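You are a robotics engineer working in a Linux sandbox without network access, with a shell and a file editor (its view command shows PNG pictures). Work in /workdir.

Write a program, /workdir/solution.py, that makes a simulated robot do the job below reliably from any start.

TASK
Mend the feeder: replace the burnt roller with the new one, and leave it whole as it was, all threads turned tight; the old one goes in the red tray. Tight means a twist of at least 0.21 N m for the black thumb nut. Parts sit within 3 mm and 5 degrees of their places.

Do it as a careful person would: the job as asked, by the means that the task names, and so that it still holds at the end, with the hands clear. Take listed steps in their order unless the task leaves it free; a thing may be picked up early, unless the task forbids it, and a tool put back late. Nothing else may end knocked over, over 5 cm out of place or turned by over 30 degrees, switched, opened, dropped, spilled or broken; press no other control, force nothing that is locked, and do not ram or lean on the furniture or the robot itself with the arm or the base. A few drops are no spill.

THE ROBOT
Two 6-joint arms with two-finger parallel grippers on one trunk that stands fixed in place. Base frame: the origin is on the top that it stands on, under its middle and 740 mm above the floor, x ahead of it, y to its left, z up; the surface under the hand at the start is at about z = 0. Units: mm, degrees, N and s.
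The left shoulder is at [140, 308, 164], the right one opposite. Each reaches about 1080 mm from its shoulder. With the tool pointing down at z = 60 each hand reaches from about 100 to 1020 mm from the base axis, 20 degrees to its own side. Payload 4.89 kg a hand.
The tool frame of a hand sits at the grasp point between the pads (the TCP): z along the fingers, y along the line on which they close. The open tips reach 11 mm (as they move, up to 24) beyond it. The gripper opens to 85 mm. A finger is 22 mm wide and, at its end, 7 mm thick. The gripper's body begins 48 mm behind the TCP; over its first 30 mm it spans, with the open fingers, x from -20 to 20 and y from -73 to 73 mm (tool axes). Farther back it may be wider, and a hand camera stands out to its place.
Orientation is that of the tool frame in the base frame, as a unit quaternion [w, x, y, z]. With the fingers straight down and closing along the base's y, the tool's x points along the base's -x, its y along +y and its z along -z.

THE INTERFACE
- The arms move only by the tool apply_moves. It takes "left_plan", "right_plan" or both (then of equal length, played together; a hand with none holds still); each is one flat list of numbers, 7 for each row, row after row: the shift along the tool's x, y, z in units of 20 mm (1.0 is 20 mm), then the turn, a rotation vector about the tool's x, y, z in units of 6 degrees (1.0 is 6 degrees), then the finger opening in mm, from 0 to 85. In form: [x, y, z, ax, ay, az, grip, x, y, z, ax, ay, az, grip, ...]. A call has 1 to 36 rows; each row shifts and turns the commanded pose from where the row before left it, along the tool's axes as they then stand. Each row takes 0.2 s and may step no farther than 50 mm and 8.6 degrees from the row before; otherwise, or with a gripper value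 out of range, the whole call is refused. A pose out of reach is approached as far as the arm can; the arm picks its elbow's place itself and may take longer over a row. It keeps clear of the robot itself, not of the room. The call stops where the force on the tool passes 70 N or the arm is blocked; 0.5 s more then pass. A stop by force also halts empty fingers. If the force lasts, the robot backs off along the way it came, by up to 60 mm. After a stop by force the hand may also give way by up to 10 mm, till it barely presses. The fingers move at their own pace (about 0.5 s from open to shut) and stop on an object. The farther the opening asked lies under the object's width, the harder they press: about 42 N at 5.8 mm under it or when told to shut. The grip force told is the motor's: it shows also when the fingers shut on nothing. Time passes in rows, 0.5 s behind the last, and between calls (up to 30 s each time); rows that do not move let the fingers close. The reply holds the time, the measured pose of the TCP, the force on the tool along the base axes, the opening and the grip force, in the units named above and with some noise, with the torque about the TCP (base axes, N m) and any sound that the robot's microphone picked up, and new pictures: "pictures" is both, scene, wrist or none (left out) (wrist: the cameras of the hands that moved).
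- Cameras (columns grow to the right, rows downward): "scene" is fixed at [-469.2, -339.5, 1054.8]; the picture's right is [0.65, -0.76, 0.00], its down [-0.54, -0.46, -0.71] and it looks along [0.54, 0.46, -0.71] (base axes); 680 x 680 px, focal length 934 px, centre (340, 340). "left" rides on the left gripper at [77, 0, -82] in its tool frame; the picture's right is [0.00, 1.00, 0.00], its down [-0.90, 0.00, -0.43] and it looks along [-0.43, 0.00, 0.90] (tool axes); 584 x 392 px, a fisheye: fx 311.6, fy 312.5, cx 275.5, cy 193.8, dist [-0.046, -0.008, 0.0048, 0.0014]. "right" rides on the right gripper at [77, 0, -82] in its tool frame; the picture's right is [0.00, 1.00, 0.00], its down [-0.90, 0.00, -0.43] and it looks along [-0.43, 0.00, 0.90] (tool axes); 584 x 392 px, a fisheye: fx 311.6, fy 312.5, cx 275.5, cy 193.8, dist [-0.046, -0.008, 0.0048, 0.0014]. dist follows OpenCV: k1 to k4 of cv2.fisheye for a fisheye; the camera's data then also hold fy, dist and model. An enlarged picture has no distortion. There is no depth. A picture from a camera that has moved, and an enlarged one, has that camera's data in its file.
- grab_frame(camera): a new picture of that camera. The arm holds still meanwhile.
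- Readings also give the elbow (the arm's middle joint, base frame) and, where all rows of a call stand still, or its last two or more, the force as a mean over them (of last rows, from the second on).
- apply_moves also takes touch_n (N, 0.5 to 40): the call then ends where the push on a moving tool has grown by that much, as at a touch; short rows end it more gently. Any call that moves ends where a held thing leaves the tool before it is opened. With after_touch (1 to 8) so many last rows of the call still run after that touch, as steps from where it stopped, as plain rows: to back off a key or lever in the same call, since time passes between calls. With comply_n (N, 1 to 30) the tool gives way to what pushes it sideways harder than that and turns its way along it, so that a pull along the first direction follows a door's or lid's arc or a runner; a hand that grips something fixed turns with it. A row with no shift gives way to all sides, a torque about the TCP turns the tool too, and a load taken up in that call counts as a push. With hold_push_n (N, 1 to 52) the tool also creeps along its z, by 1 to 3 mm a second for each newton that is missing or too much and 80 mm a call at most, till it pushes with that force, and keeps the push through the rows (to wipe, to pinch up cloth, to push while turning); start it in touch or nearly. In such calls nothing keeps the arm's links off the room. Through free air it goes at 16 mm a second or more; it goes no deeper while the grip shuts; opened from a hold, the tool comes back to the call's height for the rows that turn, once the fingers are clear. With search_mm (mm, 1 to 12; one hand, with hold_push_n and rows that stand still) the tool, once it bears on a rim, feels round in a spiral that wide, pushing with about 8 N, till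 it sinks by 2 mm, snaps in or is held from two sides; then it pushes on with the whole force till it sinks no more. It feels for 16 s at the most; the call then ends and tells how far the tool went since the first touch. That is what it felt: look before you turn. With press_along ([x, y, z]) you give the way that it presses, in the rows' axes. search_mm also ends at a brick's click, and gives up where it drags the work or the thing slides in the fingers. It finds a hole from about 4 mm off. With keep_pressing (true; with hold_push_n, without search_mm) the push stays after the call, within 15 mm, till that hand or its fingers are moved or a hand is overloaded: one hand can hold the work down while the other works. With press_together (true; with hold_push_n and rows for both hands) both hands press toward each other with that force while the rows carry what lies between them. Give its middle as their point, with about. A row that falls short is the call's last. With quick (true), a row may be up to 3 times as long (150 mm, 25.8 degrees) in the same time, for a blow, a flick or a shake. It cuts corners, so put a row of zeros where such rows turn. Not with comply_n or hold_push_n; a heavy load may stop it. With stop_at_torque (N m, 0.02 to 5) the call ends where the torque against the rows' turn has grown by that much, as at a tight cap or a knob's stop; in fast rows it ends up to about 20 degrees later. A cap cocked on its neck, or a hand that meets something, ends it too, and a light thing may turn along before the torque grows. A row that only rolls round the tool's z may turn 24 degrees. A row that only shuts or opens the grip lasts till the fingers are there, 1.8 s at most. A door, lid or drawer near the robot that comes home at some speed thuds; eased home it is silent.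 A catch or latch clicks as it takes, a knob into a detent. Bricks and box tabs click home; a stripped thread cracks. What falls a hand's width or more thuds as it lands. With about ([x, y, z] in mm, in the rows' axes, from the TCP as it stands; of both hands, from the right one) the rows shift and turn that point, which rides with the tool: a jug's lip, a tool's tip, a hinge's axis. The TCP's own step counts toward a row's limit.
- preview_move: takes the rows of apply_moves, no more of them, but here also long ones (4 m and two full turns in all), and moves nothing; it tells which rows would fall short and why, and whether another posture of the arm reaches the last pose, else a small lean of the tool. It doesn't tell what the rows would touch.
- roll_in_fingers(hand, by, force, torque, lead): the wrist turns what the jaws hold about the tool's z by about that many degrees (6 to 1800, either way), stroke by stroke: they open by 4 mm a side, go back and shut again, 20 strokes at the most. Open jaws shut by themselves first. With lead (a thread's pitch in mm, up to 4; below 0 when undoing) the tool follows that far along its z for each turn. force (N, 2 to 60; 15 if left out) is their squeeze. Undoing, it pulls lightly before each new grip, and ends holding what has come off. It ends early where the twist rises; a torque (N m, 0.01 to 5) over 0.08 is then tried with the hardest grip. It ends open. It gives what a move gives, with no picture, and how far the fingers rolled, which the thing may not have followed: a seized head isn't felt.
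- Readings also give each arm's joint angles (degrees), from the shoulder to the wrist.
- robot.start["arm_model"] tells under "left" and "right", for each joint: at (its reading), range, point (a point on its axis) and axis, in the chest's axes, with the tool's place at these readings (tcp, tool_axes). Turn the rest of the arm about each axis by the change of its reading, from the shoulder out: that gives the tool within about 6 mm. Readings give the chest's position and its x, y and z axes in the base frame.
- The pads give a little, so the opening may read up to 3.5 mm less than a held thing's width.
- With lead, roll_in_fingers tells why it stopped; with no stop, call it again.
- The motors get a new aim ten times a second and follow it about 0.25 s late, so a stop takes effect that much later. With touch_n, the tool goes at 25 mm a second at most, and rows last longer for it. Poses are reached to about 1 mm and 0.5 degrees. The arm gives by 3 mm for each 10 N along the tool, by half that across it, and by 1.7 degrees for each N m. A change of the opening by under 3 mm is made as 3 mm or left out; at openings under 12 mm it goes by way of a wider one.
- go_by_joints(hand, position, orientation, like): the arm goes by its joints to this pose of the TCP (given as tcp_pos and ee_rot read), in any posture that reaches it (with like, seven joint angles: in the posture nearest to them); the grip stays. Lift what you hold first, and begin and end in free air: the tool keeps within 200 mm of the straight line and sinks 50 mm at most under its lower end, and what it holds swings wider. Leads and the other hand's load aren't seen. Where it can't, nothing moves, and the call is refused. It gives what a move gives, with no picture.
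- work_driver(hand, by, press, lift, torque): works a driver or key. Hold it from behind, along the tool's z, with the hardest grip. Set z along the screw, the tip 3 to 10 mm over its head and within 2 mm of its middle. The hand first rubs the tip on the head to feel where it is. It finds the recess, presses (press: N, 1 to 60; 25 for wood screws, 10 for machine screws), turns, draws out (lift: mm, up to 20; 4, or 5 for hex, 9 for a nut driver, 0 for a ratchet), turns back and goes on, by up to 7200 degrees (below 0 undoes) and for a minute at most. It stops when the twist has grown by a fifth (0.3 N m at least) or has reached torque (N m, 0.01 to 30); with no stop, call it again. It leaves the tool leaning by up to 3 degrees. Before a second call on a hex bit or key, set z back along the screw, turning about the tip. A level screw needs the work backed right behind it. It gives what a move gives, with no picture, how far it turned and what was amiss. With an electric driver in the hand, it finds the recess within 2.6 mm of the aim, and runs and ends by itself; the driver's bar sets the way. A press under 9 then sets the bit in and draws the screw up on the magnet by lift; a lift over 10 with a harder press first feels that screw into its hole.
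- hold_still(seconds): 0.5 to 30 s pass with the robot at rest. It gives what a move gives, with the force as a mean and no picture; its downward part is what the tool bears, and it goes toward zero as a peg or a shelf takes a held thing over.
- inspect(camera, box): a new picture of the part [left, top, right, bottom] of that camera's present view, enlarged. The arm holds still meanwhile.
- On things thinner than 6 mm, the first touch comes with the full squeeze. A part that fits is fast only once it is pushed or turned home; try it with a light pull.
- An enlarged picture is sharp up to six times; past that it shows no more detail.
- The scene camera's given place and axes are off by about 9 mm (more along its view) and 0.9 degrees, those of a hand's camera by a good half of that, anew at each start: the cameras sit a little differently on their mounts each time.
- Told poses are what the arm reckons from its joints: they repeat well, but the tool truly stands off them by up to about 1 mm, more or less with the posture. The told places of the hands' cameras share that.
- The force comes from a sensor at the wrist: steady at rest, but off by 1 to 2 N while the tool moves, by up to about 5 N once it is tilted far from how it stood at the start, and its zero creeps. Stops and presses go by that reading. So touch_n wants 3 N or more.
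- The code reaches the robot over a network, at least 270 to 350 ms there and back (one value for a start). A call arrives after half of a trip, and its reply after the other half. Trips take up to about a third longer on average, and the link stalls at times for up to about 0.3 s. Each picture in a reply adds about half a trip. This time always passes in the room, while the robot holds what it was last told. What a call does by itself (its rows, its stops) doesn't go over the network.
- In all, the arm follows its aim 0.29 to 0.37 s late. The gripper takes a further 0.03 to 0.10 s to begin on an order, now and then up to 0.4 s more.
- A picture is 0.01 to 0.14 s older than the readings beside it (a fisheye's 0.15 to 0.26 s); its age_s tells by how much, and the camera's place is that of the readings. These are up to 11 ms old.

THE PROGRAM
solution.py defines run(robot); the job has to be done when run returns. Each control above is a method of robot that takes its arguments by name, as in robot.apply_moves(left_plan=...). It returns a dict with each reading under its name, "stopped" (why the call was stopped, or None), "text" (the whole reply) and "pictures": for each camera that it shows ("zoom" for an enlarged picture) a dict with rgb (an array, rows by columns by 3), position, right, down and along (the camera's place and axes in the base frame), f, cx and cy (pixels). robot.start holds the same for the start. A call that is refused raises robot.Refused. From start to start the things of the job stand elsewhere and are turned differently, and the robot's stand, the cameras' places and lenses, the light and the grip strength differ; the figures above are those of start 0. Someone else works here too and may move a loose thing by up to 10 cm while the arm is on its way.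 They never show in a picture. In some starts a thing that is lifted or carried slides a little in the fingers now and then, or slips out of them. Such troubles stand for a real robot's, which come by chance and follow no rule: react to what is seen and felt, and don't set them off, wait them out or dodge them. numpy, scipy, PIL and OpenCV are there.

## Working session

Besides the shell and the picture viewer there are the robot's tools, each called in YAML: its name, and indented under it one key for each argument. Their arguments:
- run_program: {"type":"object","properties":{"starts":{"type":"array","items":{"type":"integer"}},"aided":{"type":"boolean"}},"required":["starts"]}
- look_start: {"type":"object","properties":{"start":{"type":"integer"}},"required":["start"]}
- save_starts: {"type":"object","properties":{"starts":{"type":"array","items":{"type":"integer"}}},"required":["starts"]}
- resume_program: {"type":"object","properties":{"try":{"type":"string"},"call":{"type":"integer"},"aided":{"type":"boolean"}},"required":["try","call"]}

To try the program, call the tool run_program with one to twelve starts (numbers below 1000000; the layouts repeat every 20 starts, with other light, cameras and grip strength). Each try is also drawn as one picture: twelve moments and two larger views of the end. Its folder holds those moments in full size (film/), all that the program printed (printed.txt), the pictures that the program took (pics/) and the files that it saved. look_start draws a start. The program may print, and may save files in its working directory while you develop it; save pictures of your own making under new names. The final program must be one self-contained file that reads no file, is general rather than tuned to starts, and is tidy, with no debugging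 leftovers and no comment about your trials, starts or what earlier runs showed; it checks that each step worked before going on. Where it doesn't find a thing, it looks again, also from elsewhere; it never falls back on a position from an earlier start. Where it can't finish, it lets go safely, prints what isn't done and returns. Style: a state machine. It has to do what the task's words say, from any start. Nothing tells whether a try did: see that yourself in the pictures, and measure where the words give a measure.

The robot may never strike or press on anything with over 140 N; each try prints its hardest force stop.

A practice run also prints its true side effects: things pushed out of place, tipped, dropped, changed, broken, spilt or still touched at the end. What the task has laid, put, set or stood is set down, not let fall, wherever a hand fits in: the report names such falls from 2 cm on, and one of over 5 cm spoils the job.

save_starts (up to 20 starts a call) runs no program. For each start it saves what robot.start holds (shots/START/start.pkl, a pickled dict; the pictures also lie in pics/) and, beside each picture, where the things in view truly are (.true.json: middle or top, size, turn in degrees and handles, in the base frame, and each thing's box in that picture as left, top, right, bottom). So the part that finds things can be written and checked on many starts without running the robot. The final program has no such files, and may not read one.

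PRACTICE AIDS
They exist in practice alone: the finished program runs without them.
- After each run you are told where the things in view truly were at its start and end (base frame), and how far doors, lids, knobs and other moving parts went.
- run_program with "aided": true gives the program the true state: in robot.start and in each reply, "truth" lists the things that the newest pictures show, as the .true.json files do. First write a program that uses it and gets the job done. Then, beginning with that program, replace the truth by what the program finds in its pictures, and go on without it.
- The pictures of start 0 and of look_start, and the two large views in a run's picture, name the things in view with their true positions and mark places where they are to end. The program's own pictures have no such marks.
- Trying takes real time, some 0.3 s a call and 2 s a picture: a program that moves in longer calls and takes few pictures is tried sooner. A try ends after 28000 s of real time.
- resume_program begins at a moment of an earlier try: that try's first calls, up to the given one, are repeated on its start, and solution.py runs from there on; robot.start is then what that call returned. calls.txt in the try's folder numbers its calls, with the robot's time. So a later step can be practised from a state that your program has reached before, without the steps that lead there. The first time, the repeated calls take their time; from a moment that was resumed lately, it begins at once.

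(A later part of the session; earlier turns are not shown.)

View /workdir/v/a.png

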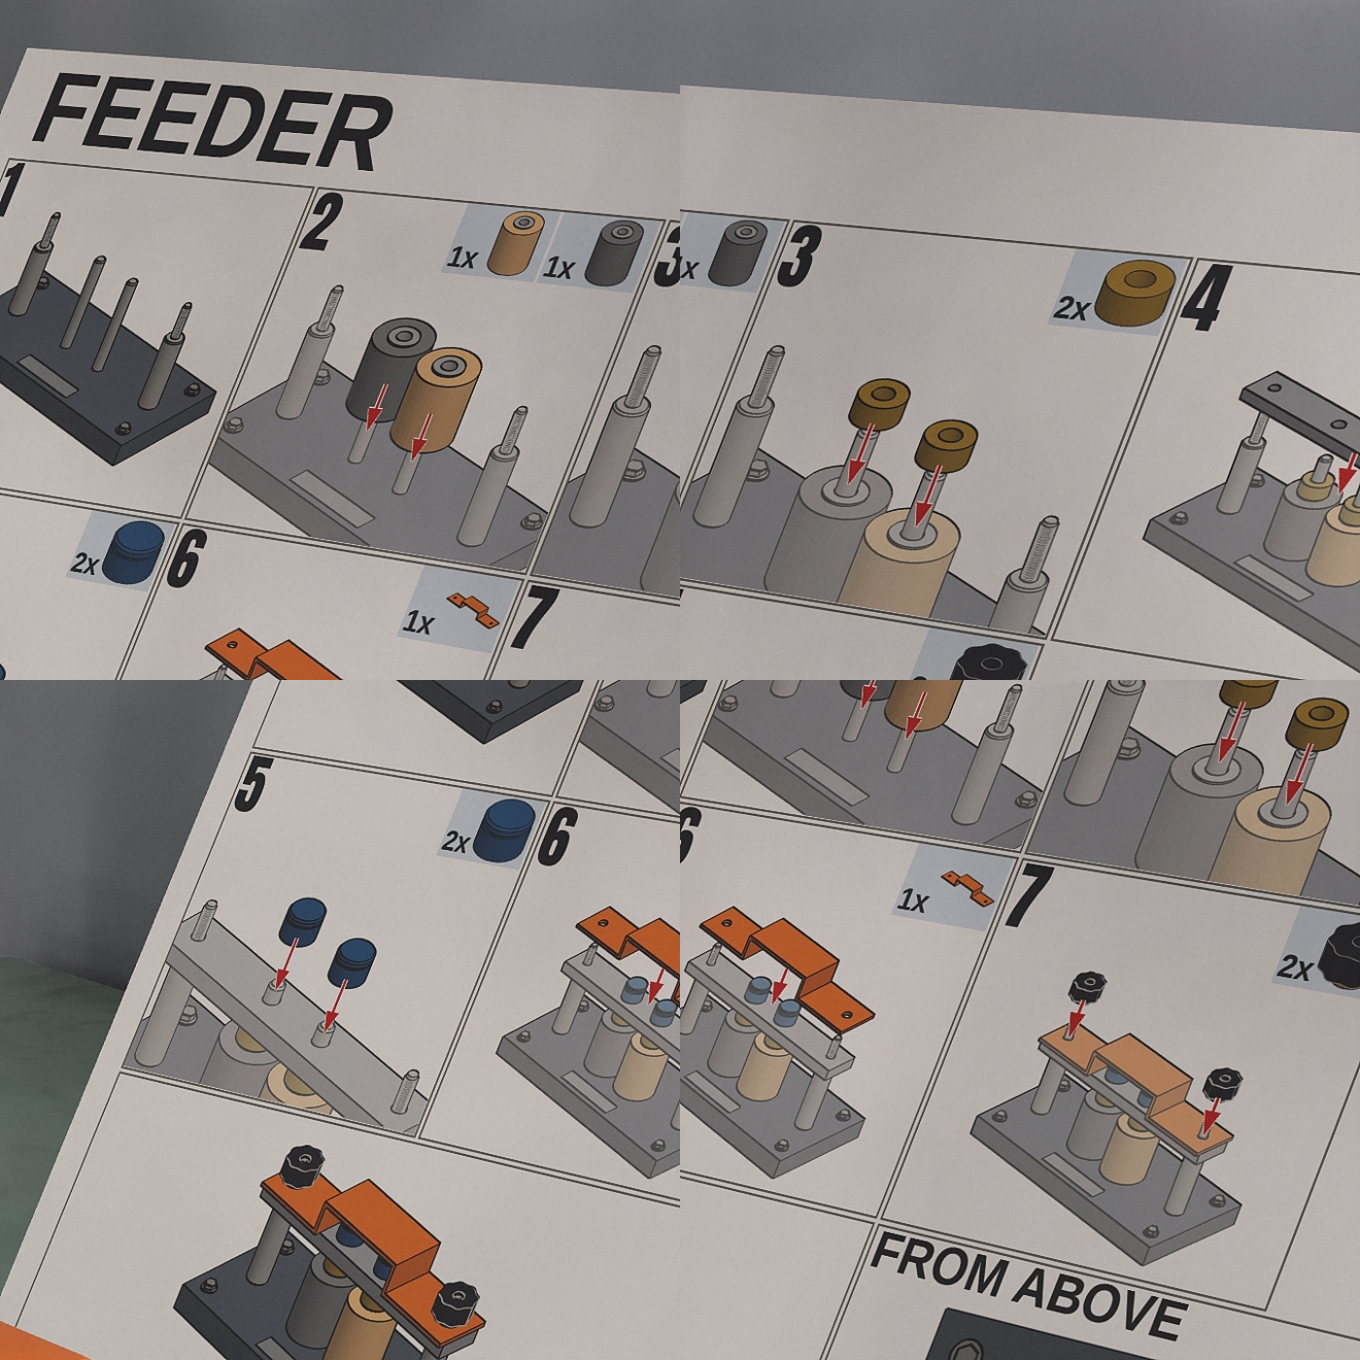

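View /workdir/v/b.png

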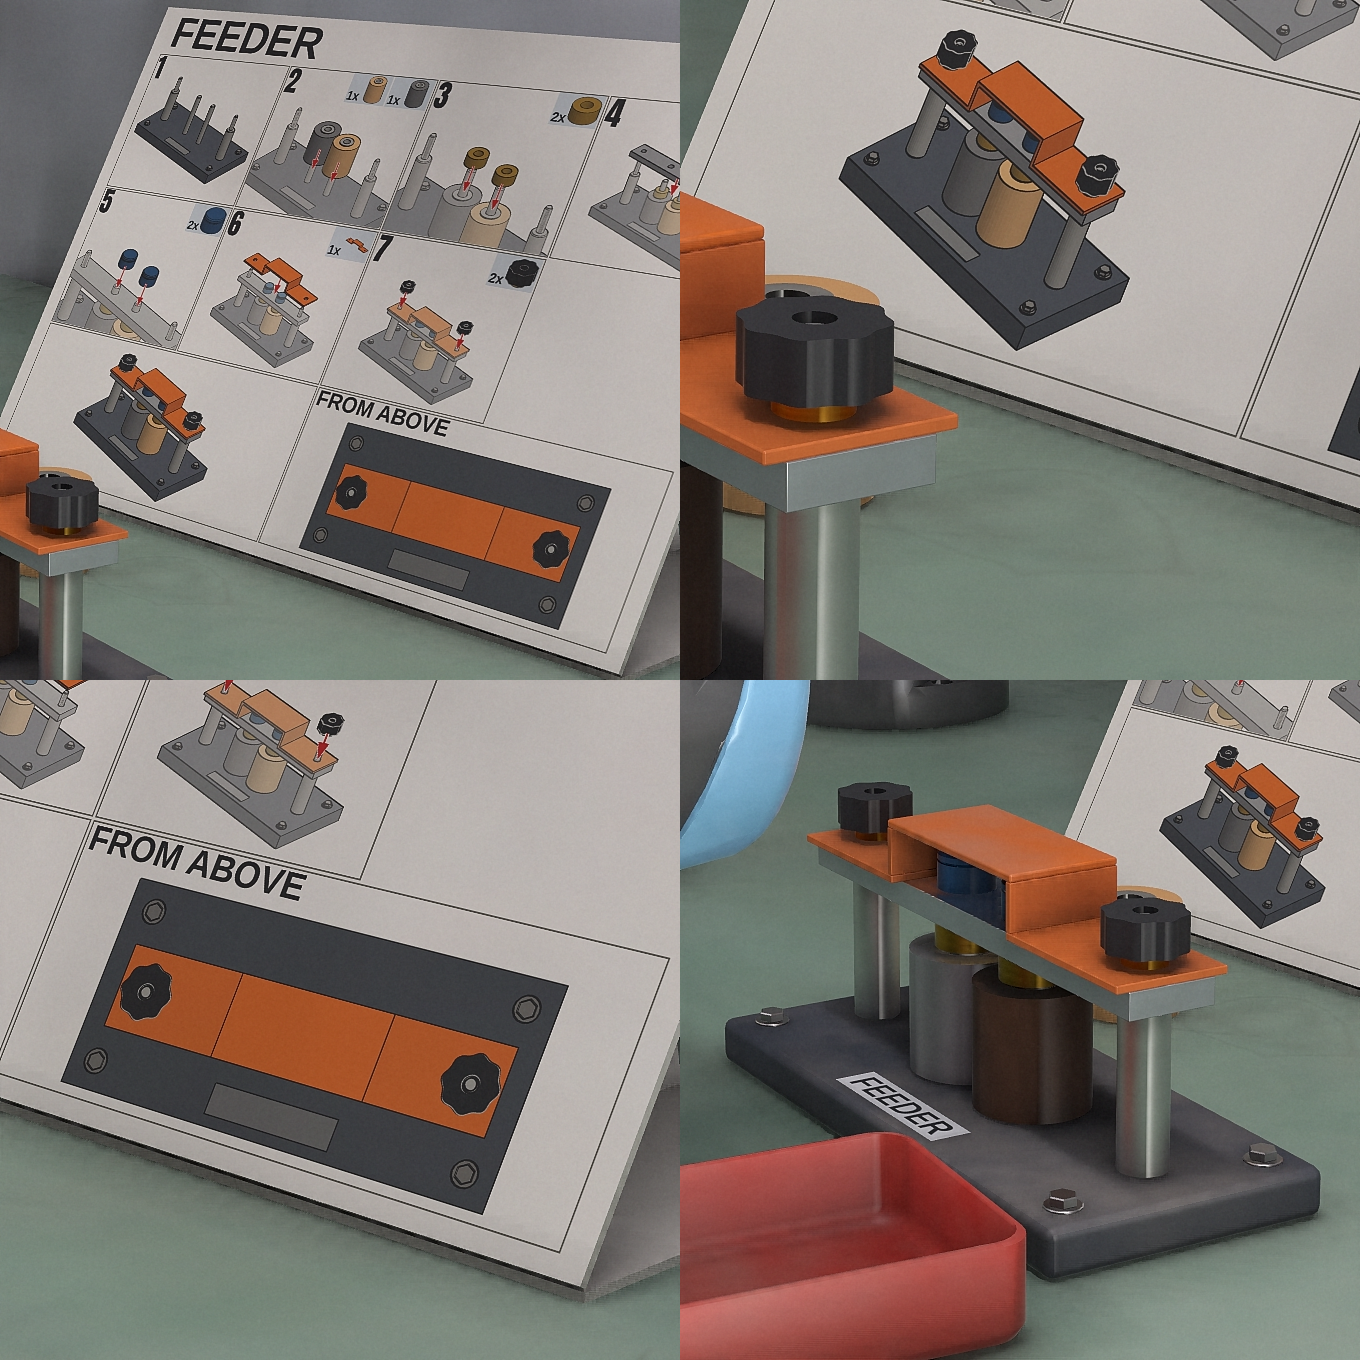

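```bash
cd /workdir; python3 -c "
from PIL import Image
im=Image.new('RGB',(1600,1600))
for i in range(16):
    s=i+4
    im.paste(Image.open(f'shots/{s}/pics/000_scene.png').resize((400,400),Image.LANCZOS),((i%4)*400,(i//4)*400))
im.save(f'v/a.png')
"
```

```text
(no output)
```

View /workdir/v/a.png

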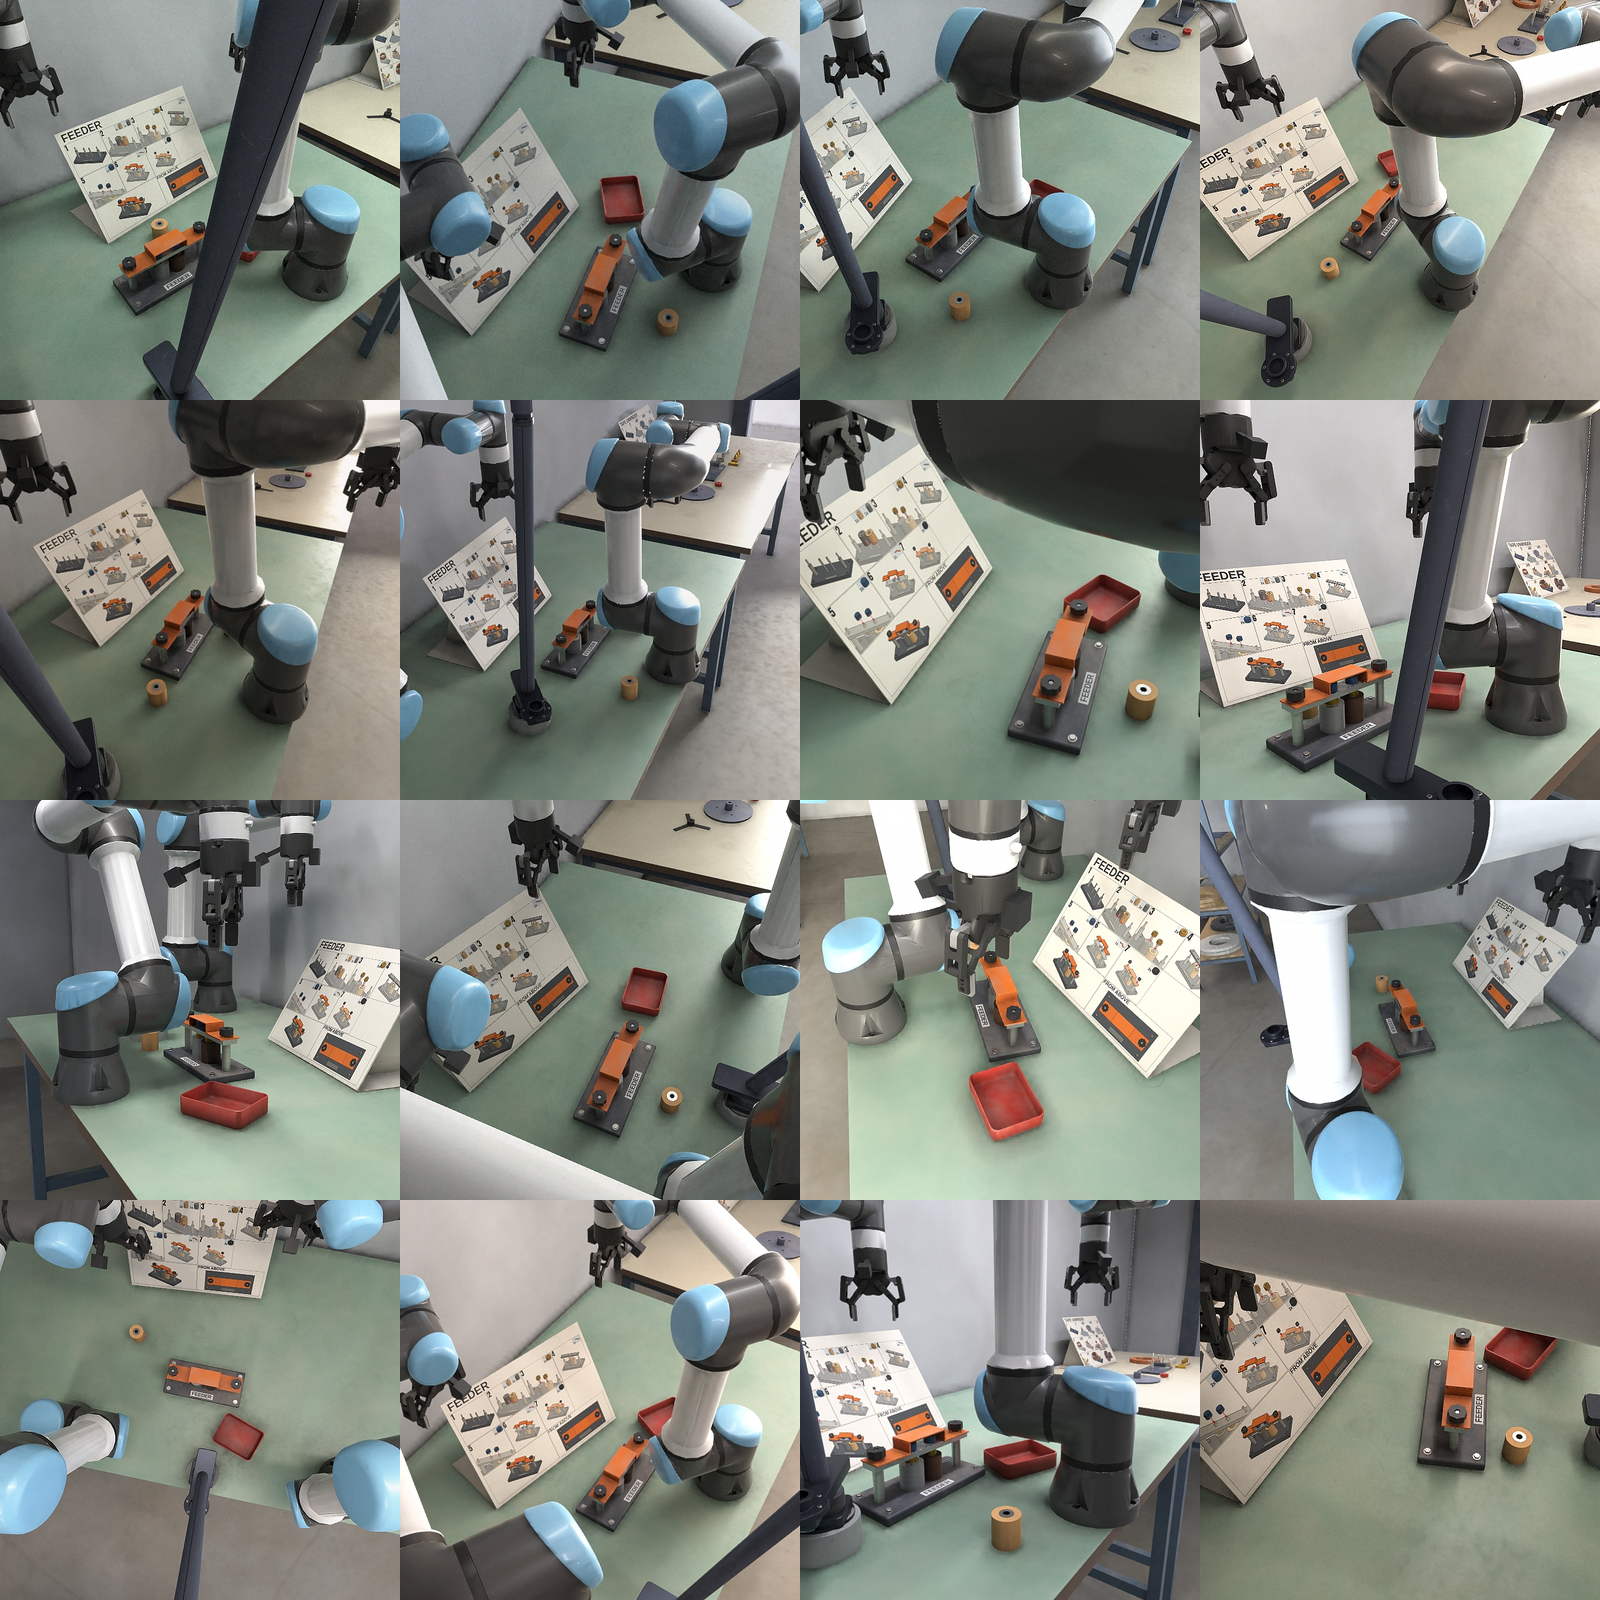

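```bash
cd /workdir; cat > xlib.py <<'EOF'
import numpy as np, math
from scipy.spatial.transform import Rotation as Rot
def qmat(q): return Rot.from_quat([q[1],q[2],q[3],q[0]]).as_matrix()
def down(yaw):
    return Rot.from_euler('z',yaw,degrees=True).as_matrix()@np.diag([-1.,1,-1])
class X:
    def __init__(s,robot):
        s.r=robot; s.last=robot.start; s.g={h:min(85,robot.start[h+'_finger_gap']) for h in('left','right')}
    def pose(s,h): return np.array(s.last[h+'_tcp_pos']),qmat(s.last[h+'_ee_rot'])
    def rows(s,h,p,R,grip,step=30,turn=8):
        p0,R0=s.pose(h); p=np.array(p,float)
        rv=Rot.from_matrix(R0.T@R).as_rotvec()
        n=max(1,math.ceil(np.linalg.norm(p-p0)/step),math.ceil(np.degrees(np.linalg.norm(rv))/turn))
        out=[];Rc=R0
        for i in range(n):
            out.append([*(Rc.T@(p-p0)/n/20),*(np.degrees(rv)/n/6),grip]); Rc=Rc@Rot.from_rotvec(rv/n).as_matrix()
        return out
    def show(s,h,tag=''):
        r=s.last; R=qmat(r[h+'_ee_rot'])
        print(tag,'t',r['time'],r[h+'_tcp_pos'],'yaw %.1f'%np.degrees(np.arctan2(-R[1,0],-R[0,0])),'F',r[h+'_force'],'T',r[h+'_torque'],'gap',r[h+'_finger_gap'],r[h+'_finger_force'],r['stopped'],'|',' / '.join(l for l in r['text'].split('\n') if not l.startswith(('left_','right_','time','chest'))))
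    def go(s,h,p,yaw,grip=None,step=30,tag='',hold=0,**k):
        if grip is not None: s.g[h]=grip
        rows=s.rows(h,p,down(yaw),s.g[h],step)+[[0]*6+[s.g[h]]]*hold
        for i in range(0,len(rows),36):
            s.last=s.r.apply_moves(**{h+'_plan':[float(x) for r in rows[i:i+36] for x in r]},**k)
            if s.last['stopped']: break
        s.show(h,tag or 'go'); return s.last
    def grip(s,h,g,n=1,**k):
        s.g[h]=g; s.last=s.r.apply_moves(**{h+'_plan':([0.]*6+[g])*n},**k); s.show(h,'grip')
    def call(s,h,name,**k):
        s.last=getattr(s.r,name)(**k); s.show(h,name); return s.last
EOF
cat > solution.py <<'EOF'
import sys; sys.path.insert(0,'/workdir')
from xlib import *
def run(robot):
    x=X(robot); h='right'
    x.go(h,[330,-60,330],0)
    x.go(h,[300,50,260],0,pictures='both')
    robot.inspect(camera=h,box=[150,0,450,250])
    x.go(h,[270,-42,170],0,pictures='wrist')
    robot.inspect(camera=h,box=[210,70,340,200])
    x.go(h,[270,-42,170],0)
    x.go(h,[270,-42,170],0)
    x.go(h,[270,-42,106],0,grip=45,step=15,pictures='wrist')
    x.grip(h,20,pictures='wrist')
    robot.inspect(camera=h,box=[200,210,360,370])
    r=x.call(h,'roll_in_fingers',hand=h,by=-360,lead=-1.25,force=30)
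    print(r.keys())
    robot.inspect(camera=h,box=[200,210,360,370])
    r=x.call(h,'roll_in_fingers',hand=h,by=-720,lead=-1.25,force=30)
    robot.inspect(camera=h,box=[200,210,360,370])
EOF
```

```text
(no output)
```

run_program:
  starts: [13]
  aided: true

```text
start 13: the program ran to its end; ended at 111 s after 14 calls; force stops 0; side effects: none; picture: runs/003_start13/film.png
truly, at the start (base frame, mm): metal drive roller middle [270.0, 72.0, 42.0], turned -90.0 degrees; new roller middle [141.0, 56.0, 24.0], turned 6.0 degrees; bridge bar middle [270.0, 50.0, 83.0], turned -90.0 degrees; orange guard middle [270.0, 50.0, 100.0], turned -90.0 degrees; black thumb nut middle [270.0, 142.0, 100.0], turned -90.0 degrees; black thumb nut middle [270.0, -42.0, 100.0], turned -90.0 degrees; burnt roller middle [270.0, 28.0, 42.0], turned -90.0 degrees; scrap top [296.0, -214.0, 4.0], turned -83.0 degrees; leaflet middle [603.0, -22.0, 133.0], turned -106.0 degrees; red tray middle [296.0, -214.0, 18.0], turned -83.0 degrees
truly, at the end (base frame, mm): metal drive roller middle [270.0, 72.0, 42.0], turned -90.0 degrees; new roller middle [141.0, 56.0, 24.0], turned 6.0 degrees; bridge bar middle [270.0, 50.0, 83.0], turned -90.0 degrees; orange guard middle [270.0, 50.0, 100.0], turned -90.0 degrees; blue shaft cap middle [270.0, 73.0, 95.0], turned -90.0 degrees; blue shaft cap middle [270.0, 28.0, 95.0], turned -90.0 degrees; black thumb nut middle [270.0, 142.0, 100.0], turned -90.0 degrees; black thumb nut middle [270.0, -42.0, 104.0], turned -89.0 degrees; burnt roller middle [270.0, 28.0, 42.0], turned -90.0 degrees; scrap top [296.0, -214.0, 4.0], turned -83.0 degrees; red tray middle [296.0, -214.0, 18.0], turned -83.0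 degrees; leaflet middle [603.0, -22.0, 133.0], turned -106.0 degrees
go t 2.5 [329.6, -59.4, 329.9] yaw 0.0 F [1.0, 0.2, 0.4] T [-0.02, 0.15, 0.0] gap 85.2 0.1 None | right joints allow a turn about the tool's z of: [140.0, -210.0]
go t 4.5 [299.9, 50.8, 260.3] yaw -0.0 F [0.0, -0.5, 0.5] T [0.07, 0.01, 0.01] gap 85.2 0.0 None | right joints allow a turn about the tool's z of: [120.0, -220.0]
go t 7.3 [270.2, -42.0, 169.4] yaw 0.0 F [0.0, -0.2, 0.3] T [0.02, 0.0, 0.01] gap 85.2 0.0 None | right joints allow a turn about the tool's z of: [130.0, -210.0]
go t 9.2 [270.2, -41.7, 169.6] yaw 0.0 F [0.0, 0.0, 0.2] T [0.0, 0.0, 0.0] gap 85.2 0.0 None | right joints allow a turn about the tool's z of: [130.0, -210.0]
go t 10.3 [269.3, -42.1, 170.8] yaw 0.0 F [-0.4, -0.3, 0.1] T [0.04, -0.05, 0.01] gap 85.2 0.0 None | right joints allow a turn about the tool's z of: [130.0, -210.0]
go t 12.3 [270.5, -40.1, 111.2] yaw 0.1 F [-2.6, 3.3, 14.4] T [0.4, 0.16, 0.03] gap 46.8 3.9 None | right joints allow a turn about the tool's z of: [130.0, -210.0]
grip t 14.0 [271.1, -42.2, 114.4] yaw 0.1 F [-4.8, -5.4, 25.7] T [-0.09, 0.25, 0.0] gap 29.2 28.7 None | right joints allow a turn about the tool's z of: [130.0, -210.0]
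roll_in_fingers t 47.5 [269.8, -42.2, 115.8] yaw 179.7 F [-0.2, 0.1, 1.4] T [0.0, -0.03, 0.0] gap 44.0 0.1 None | fingers rolled: -360.0 / strokes: 4
dict_keys(['stopped', 'text', 'time', 'left_tcp_pos', 'left_ee_rot', 'left_force', 'left_mean force', 'left_torque', 'left_finger_gap', 'left_finger_force', 'left_joint angles', 'left_elbow', 'right_tcp_pos', 'right_ee_rot', 'right_force', 'right_mean force', 'right_torque', 'right_finger_gap', 'right_finger_force', 'right_joint angles', 'right_elbow', 'chest position', 'chest axes', 'fingers rolled', 'strokes', 'truth', 'pictures'])
roll_in_fingers t 110.8 [270.1, -42.1, 118.2] yaw 179.9 F [-0.1, 0.0, 0.5] T [-0.02, -0.02, 0.0] gap 44.0 0.0 None | fingers rolled: -720.0 / strokes: 5
```

```bash
cd /workdir; cat > mont.py <<'EOF'
import sys,glob
from PIL import Image, ImageDraw
def mont(fs,cols=3,w=480,out='/workdir/v/a.png'):
    ims=[Image.open(f).convert('RGB') for f in fs]
    ims=[i.resize((w,int(i.height*w/i.width)),Image.LANCZOS) for i in ims]
    rows=[ims[i:i+cols] for i in range(0,len(ims),cols)]
    H=[max(i.height for i in r) for r in rows]
    im=Image.new('RGB',(w*cols,sum(H))); d=ImageDraw.Draw(im); k=0
    for j,r in enumerate(rows):
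        for i,a in enumerate(r):
            im.paste(a,(i*w,sum(H[:j]))); d.text((i*w+3,sum(H[:j])+3),fs[k].split('/')[-1],fill=(255,255,0)); k+=1
    im.save(out)
if __name__=='__main__':
    cols=int(sys.argv[1]); w=int(sys.argv[2]); mont(sys.argv[3:],cols,w)
EOF
ls runs/003_start13/pics/*.png; python3 mont.py 3 500 $(ls runs/003_start13/pics/*.png | grep -v 000_ | grep -v left); cat runs/003_start13/pics/*zoom.json | head -c 900
```

```text
runs/003_start13/pics/000_left.png
runs/003_start13/pics/000_right.png
runs/003_start13/pics/000_scene.png
runs/003_start13/pics/002_right.png
runs/003_start13/pics/002_scene.png
runs/003_start13/pics/003_zoom.png
runs/003_start13/pics/004_right.png
runs/003_start13/pics/005_zoom.png
runs/003_start13/pics/009_right.png
runs/003_start13/pics/010_right.png
runs/003_start13/pics/011_zoom.png
runs/003_start13/pics/014_zoom.png
runs/003_start13/pics/017_zoom.png
{"position": [223.8, 51.1, 341.3], "right": [-0.0, 1.0, 0.0017], "down": [0.9028, -0.0007, 0.4299], "along": [0.4299, 0.0015, -0.9028], "f": 446.3, "cx": 231.3, "cy": 440.4, "age_s": 0.225}{"position": [193.8, -41.3, 250.7], "right": [-0.0001, 1.0, 0.0034], "down": [0.9038, -0.0014, 0.428], "along": [0.428, 0.0032, -0.9038], "f": 1291.7, "cx": 294.1, "cy": 556.4, "age_s": 0.204}{"position": [194.2, -42.0, 194.7], "right": [-0.0012, 1.0, 0.0045], "down": [0.9008, -0.0009, 0.4341], "along": [0.4341, 0.0046, -0.9008], "f": 947.2, "cx": 274.5, "cy": -49.3, "age_s": 0.226}{"position": [346.7, -42.2, 197.0], "right": [-0.0069, -1.0, -0.0037], "down": [-0.9049, 0.0047, 0.4257], "along": [-0.4256, 0.0062, -0.9049], "f": 947.2, "cx": 274.5, "cy": -49.3, "age_s": 0.213}{"position": [347.8, -41.9, 198.3], "right": [-0.0015, -1.0, -0.0035], "down": [-0.8992, -0.0003, 0.4375], "along": [-0.4375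, 0.00
```

View /workdir/v/a.png

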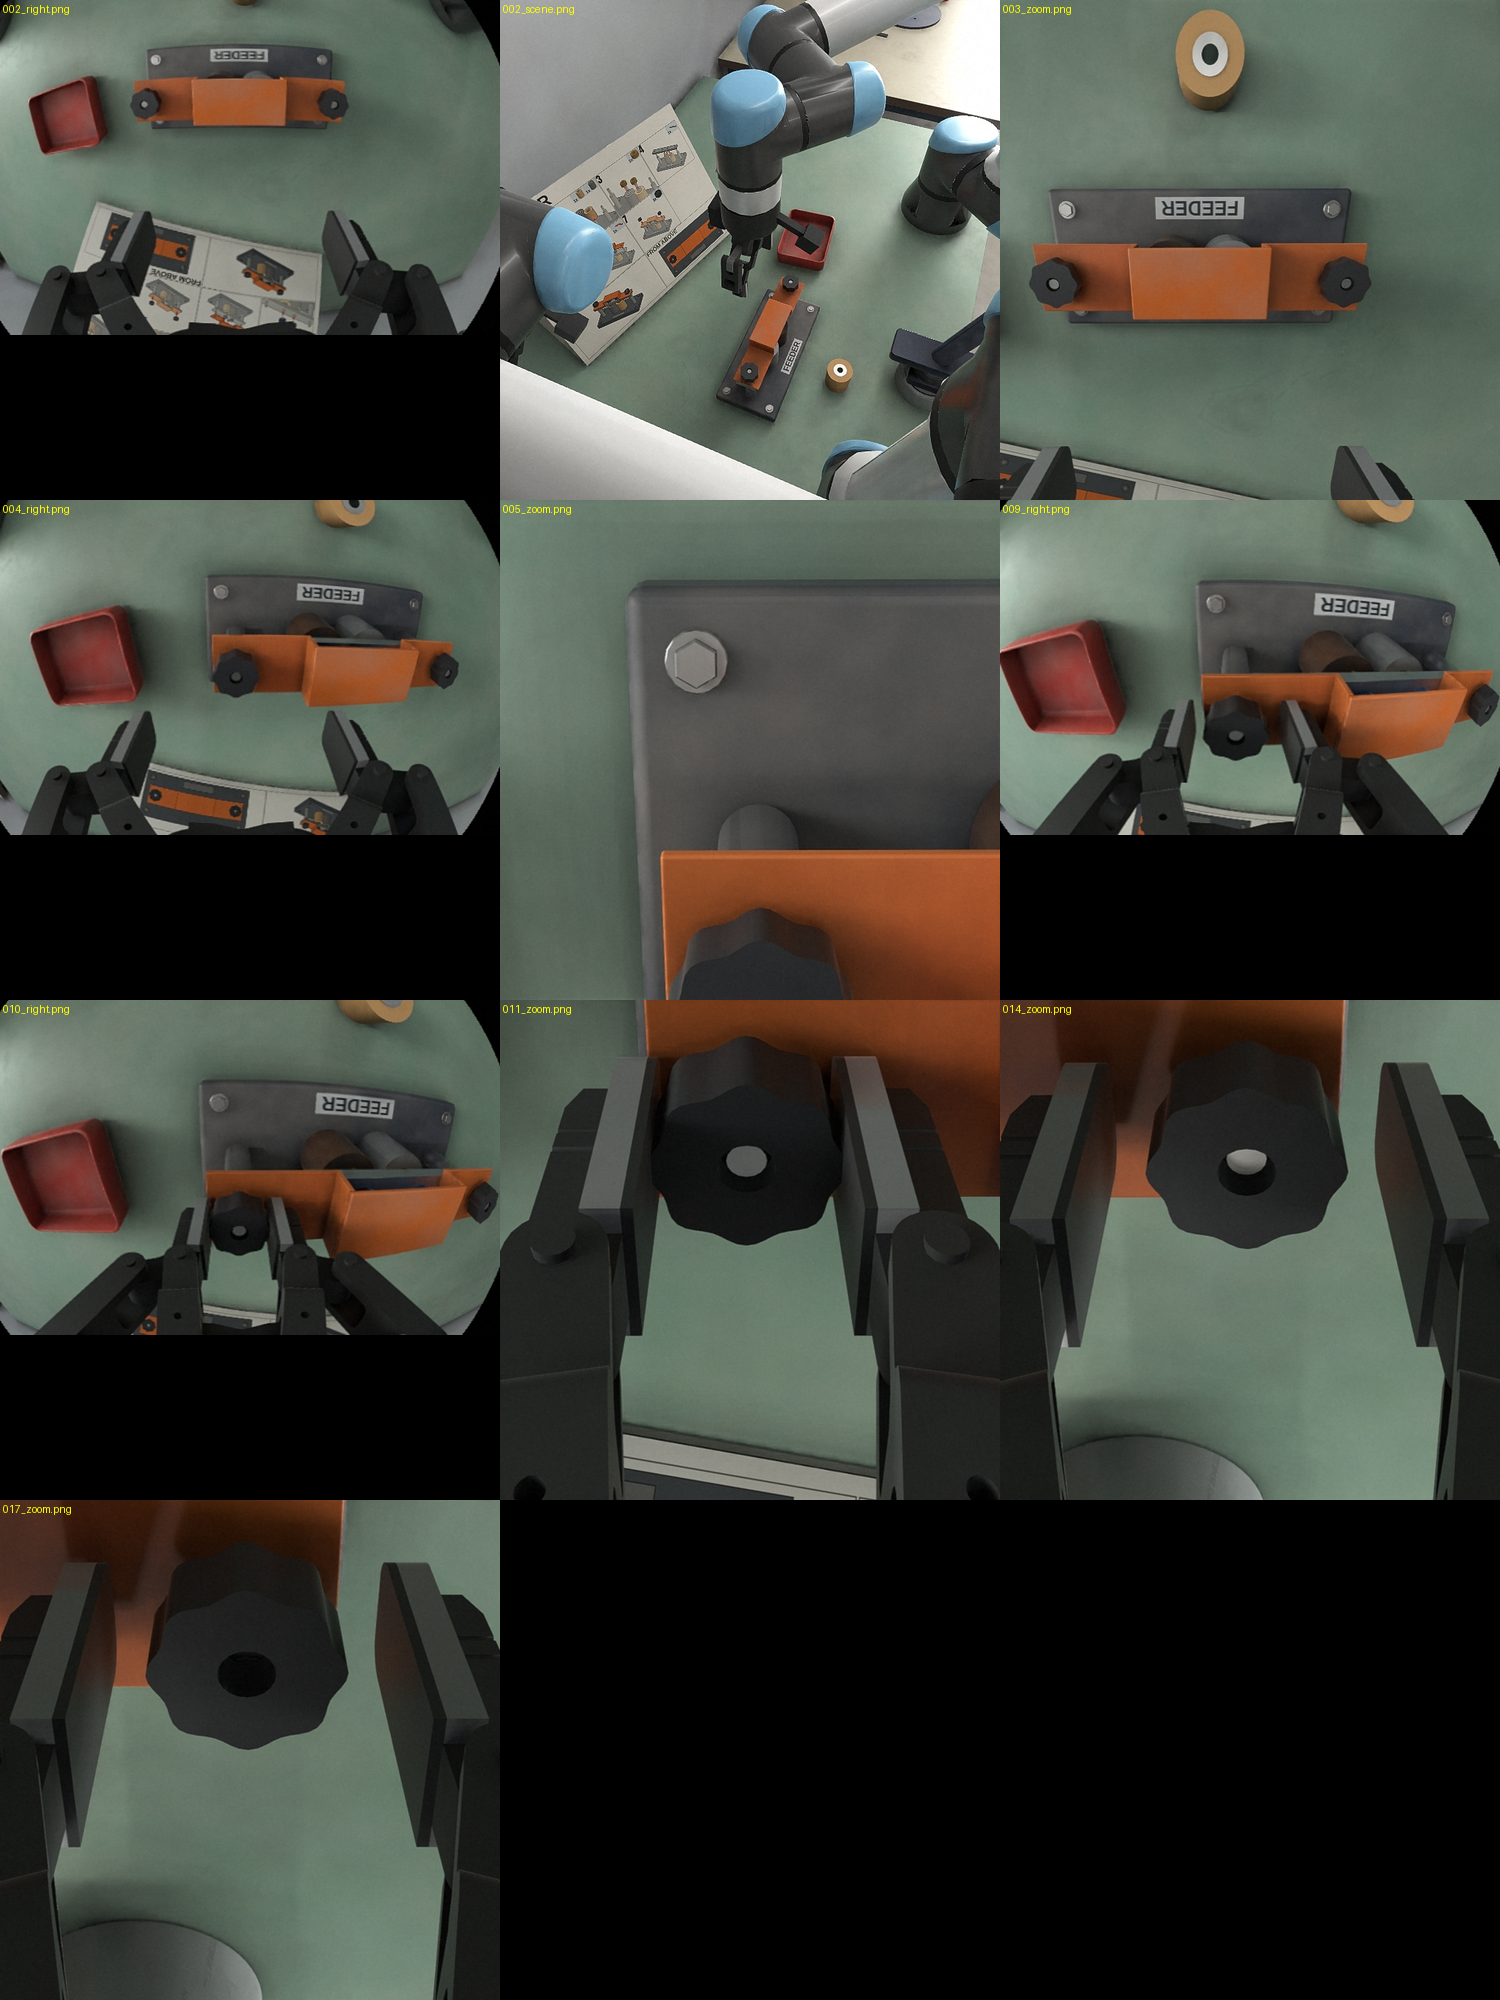

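```bash
cd /workdir; cat > solution.py <<'EOF'
import sys; sys.path.insert(0,'/workdir')
from xlib import *
import time
def run(robot):
    x=X(robot); h='right'
    def raw(*rows,**k):
        x.last=robot.apply_moves(right_plan=[float(v) for r in rows for v in r],**k); r=x.last
        print(r['time'],r['right_tcp_pos'],r['right_ee_rot'],r['right_joint angles'],r['right_force'],r.get('right_mean force'),r['stopped'])
    x.go(h,[330,-60,330],0)
    for i in range(4): raw([0,0,0,0,0,0,85])
    for i in range(2):
        r=robot.hold_still(seconds=0.5); print('still',r['right_tcp_pos'],r['right_ee_rot'])
    for i in range(3):
        raw([0,1.5,0,0,0,0,85],[0,1.5,0,0,0,0,85]); raw([0,-1.5,0,0,0,0,85],[0,-1.5,0,0,0,0,85])
    for i in range(4): raw([0,0.015,0,0,0,0,85])
    for i in range(2):
        raw([0,1.5,0,0,0,0,85],[0,1.5,0,0,0,0,85],[0,0,0,0,0,0,85],[0,0,0,0,0,0,85]); raw([0,-1.5,0,0,0,0,85],[0,-1.5,0,0,0,0,85],[0,0,0,0,0,0,85],[0,0,0,0,0,0,85])
    r=robot.preview_move(right_plan=[0,-30,0,0,0,0,85, 20,0,0,0,0,0,85]); print(r.keys(), r['text'])
    r=robot.preview_move(right_plan=[0,1,0,0,0,0,85]); print(r.keys(), r['text'])
    r=robot.preview_move(right_plan=[15,2,0,0,0,0,85]); print({k:v for k,v in r.items()})
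    r=robot.grab_frame(camera='right'); print(r.keys(), r['text'])
    # reach of finger tips
    x.go(h,[400,-100,60],0)
    for g in (85,60,43,34,29,22,0):
        x.go(h,[400,-100,32],0,grip=g,hold=3)
        x.go(h,[400,-100,5],0,step=1,touch_n=4)
        x.call(h,'hold_still',seconds=0.5)
EOF
```

```text
(no output)
```

run_program:
  starts: [13]

```text
start 13: the program ran to its end; ended at 81 s after 47 calls; force stops 0; side effects: none; picture: runs/004_start13/film.png
truly, at the start (base frame, mm): metal drive roller middle [270.0, 72.0, 42.0], turned -90.0 degrees; new roller middle [141.0, 56.0, 24.0], turned 6.0 degrees; bridge bar middle [270.0, 50.0, 83.0], turned -90.0 degrees; orange guard middle [270.0, 50.0, 100.0], turned -90.0 degrees; black thumb nut middle [270.0, 142.0, 100.0], turned -90.0 degrees; black thumb nut middle [270.0, -42.0, 100.0], turned -90.0 degrees; burnt roller middle [270.0, 28.0, 42.0], turned -90.0 degrees; scrap top [296.0, -214.0, 4.0], turned -83.0 degrees; leaflet middle [603.0, -22.0, 133.0], turned -106.0 degrees; red tray middle [296.0, -214.0, 18.0], turned -83.0 degrees
truly, at the end (base frame, mm): metal drive roller middle [270.0, 72.0, 42.0], turned -90.0 degrees; new roller middle [141.0, 56.0, 24.0], turned 6.0 degrees; bridge bar middle [270.0, 50.0, 83.0], turned -90.0 degrees; orange guard middle [270.0, 50.0, 100.0], turned -90.0 degrees; black thumb nut middle [270.0, 142.0, 100.0], turned -90.0 degrees; black thumb nut middle [270.0, -42.0, 100.0], turned -90.0 degrees; burnt roller middle [270.0, 28.0, 42.0], turned -90.0 degrees; scrap top [296.0, -214.0, 4.0], turned -83.0 degrees; red tray middle [296.0, -214.0, 18.0], turned -83.0 degrees; leaflet middle [603.0, -22.0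, 133.0], turned -106.0 degrees
asked; the commanded pose now lies on the row's line, as far along as the tool got
hold_still t 62.6 [399.8, -100.0, 23.1] yaw -0.0 F [-0.4, 0.7, 1.0] T [-0.1, -0.06, 0.02] gap 34.0 0.1 None | 
go t 64.4 [399.8, -100.1, 32.2] yaw -0.0 F [-0.1, -0.2, 0.1] T [0.03, -0.01, 0.0] gap 29.2 0.1 None | right joints allow a turn about the tool's z of: [140.0, -200.0]
go t 67.4 [400.2, -99.9, 23.5] yaw -0.0 F [-0.3, 0.3, 0.8] T [-0.05, -0.05, 0.01] gap 29.2 0.1 stopped in row 11 (right hand): the force on the tool changed by as much as was asked; the commanded pose now lies on the row's line, as far along as the tool got | right joints allow a turn about the tool's z of: [140.0, -200.0] / stopped in row 11 (right hand): the force on the tool changed by as much as was asked; the commanded pose now lies on the row's line, as far along as the tool got
hold_still t 68.7 [400.2, -99.9, 23.5] yaw -0.0 F [-0.3, 0.2, 0.7] T [-0.04, -0.03, 0.01] gap 29.2 0.0 None | 
go t 70.5 [399.8, -100.1, 31.6] yaw -0.0 F [-0.4, 0.2, -0.2] T [-0.03, -0.05, 0.01] gap 22.0 0.0 None | right joints allow a turn about the tool's z of: [140.0, -200.0]
go t 73.4 [400.1, -99.9, 23.9] yaw -0.0 F [-0.1, 0.1, 1.1] T [-0.02, -0.02, 0.02] gap 22.0 0.0 stopped in row 10 (right hand): the force on the tool changed by as much as was asked; the commanded pose now lies on the row's line, as far along as the tool got | right joints allow a turn about the tool's z of: [140.0, -200.0] / stopped in row 10 (right hand): the force on the tool changed by as much as was asked; the commanded pose now lies on the row's line, as far along as the tool got
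hold_still t 74.7 [400.1, -99.9, 23.9] yaw -0.0 F [-0.2, 0.0, 0.9] T [-0.01, -0.02, 0.02] gap 22.0 0.0 None | 
go t 76.5 [400.0, -100.1, 32.4] yaw -0.0 F [0.5, 0.2, 0.4] T [-0.03, 0.09, 0.0] gap 0.0 27.3 None | right joints allow a turn about the tool's z of: [140.0, -200.0]
go t 79.4 [400.2, -100.0, 24.0] yaw -0.0 F [-0.1, 0.2, 1.4] T [-0.02, -0.04, 0.02] gap 0.0 27.3 stopped in row 10 (right hand): the force on the tool changed by as much as was asked; the commanded pose now lies on the row's line, as far along as the tool got | right joints allow a turn about the tool's z of: [140.0, -200.0] / stopped in row 10 (right hand): the force on the tool changed by as much as was asked; the commanded pose now lies on the row's line, as far along as the tool got
hold_still t 80.7 [400.2, -100.0, 24.0] yaw -0.0 F [-0.2, 0.1, 1.5] T [-0.01, -0.02, 0.01] gap 0.0 27.0 None |
```

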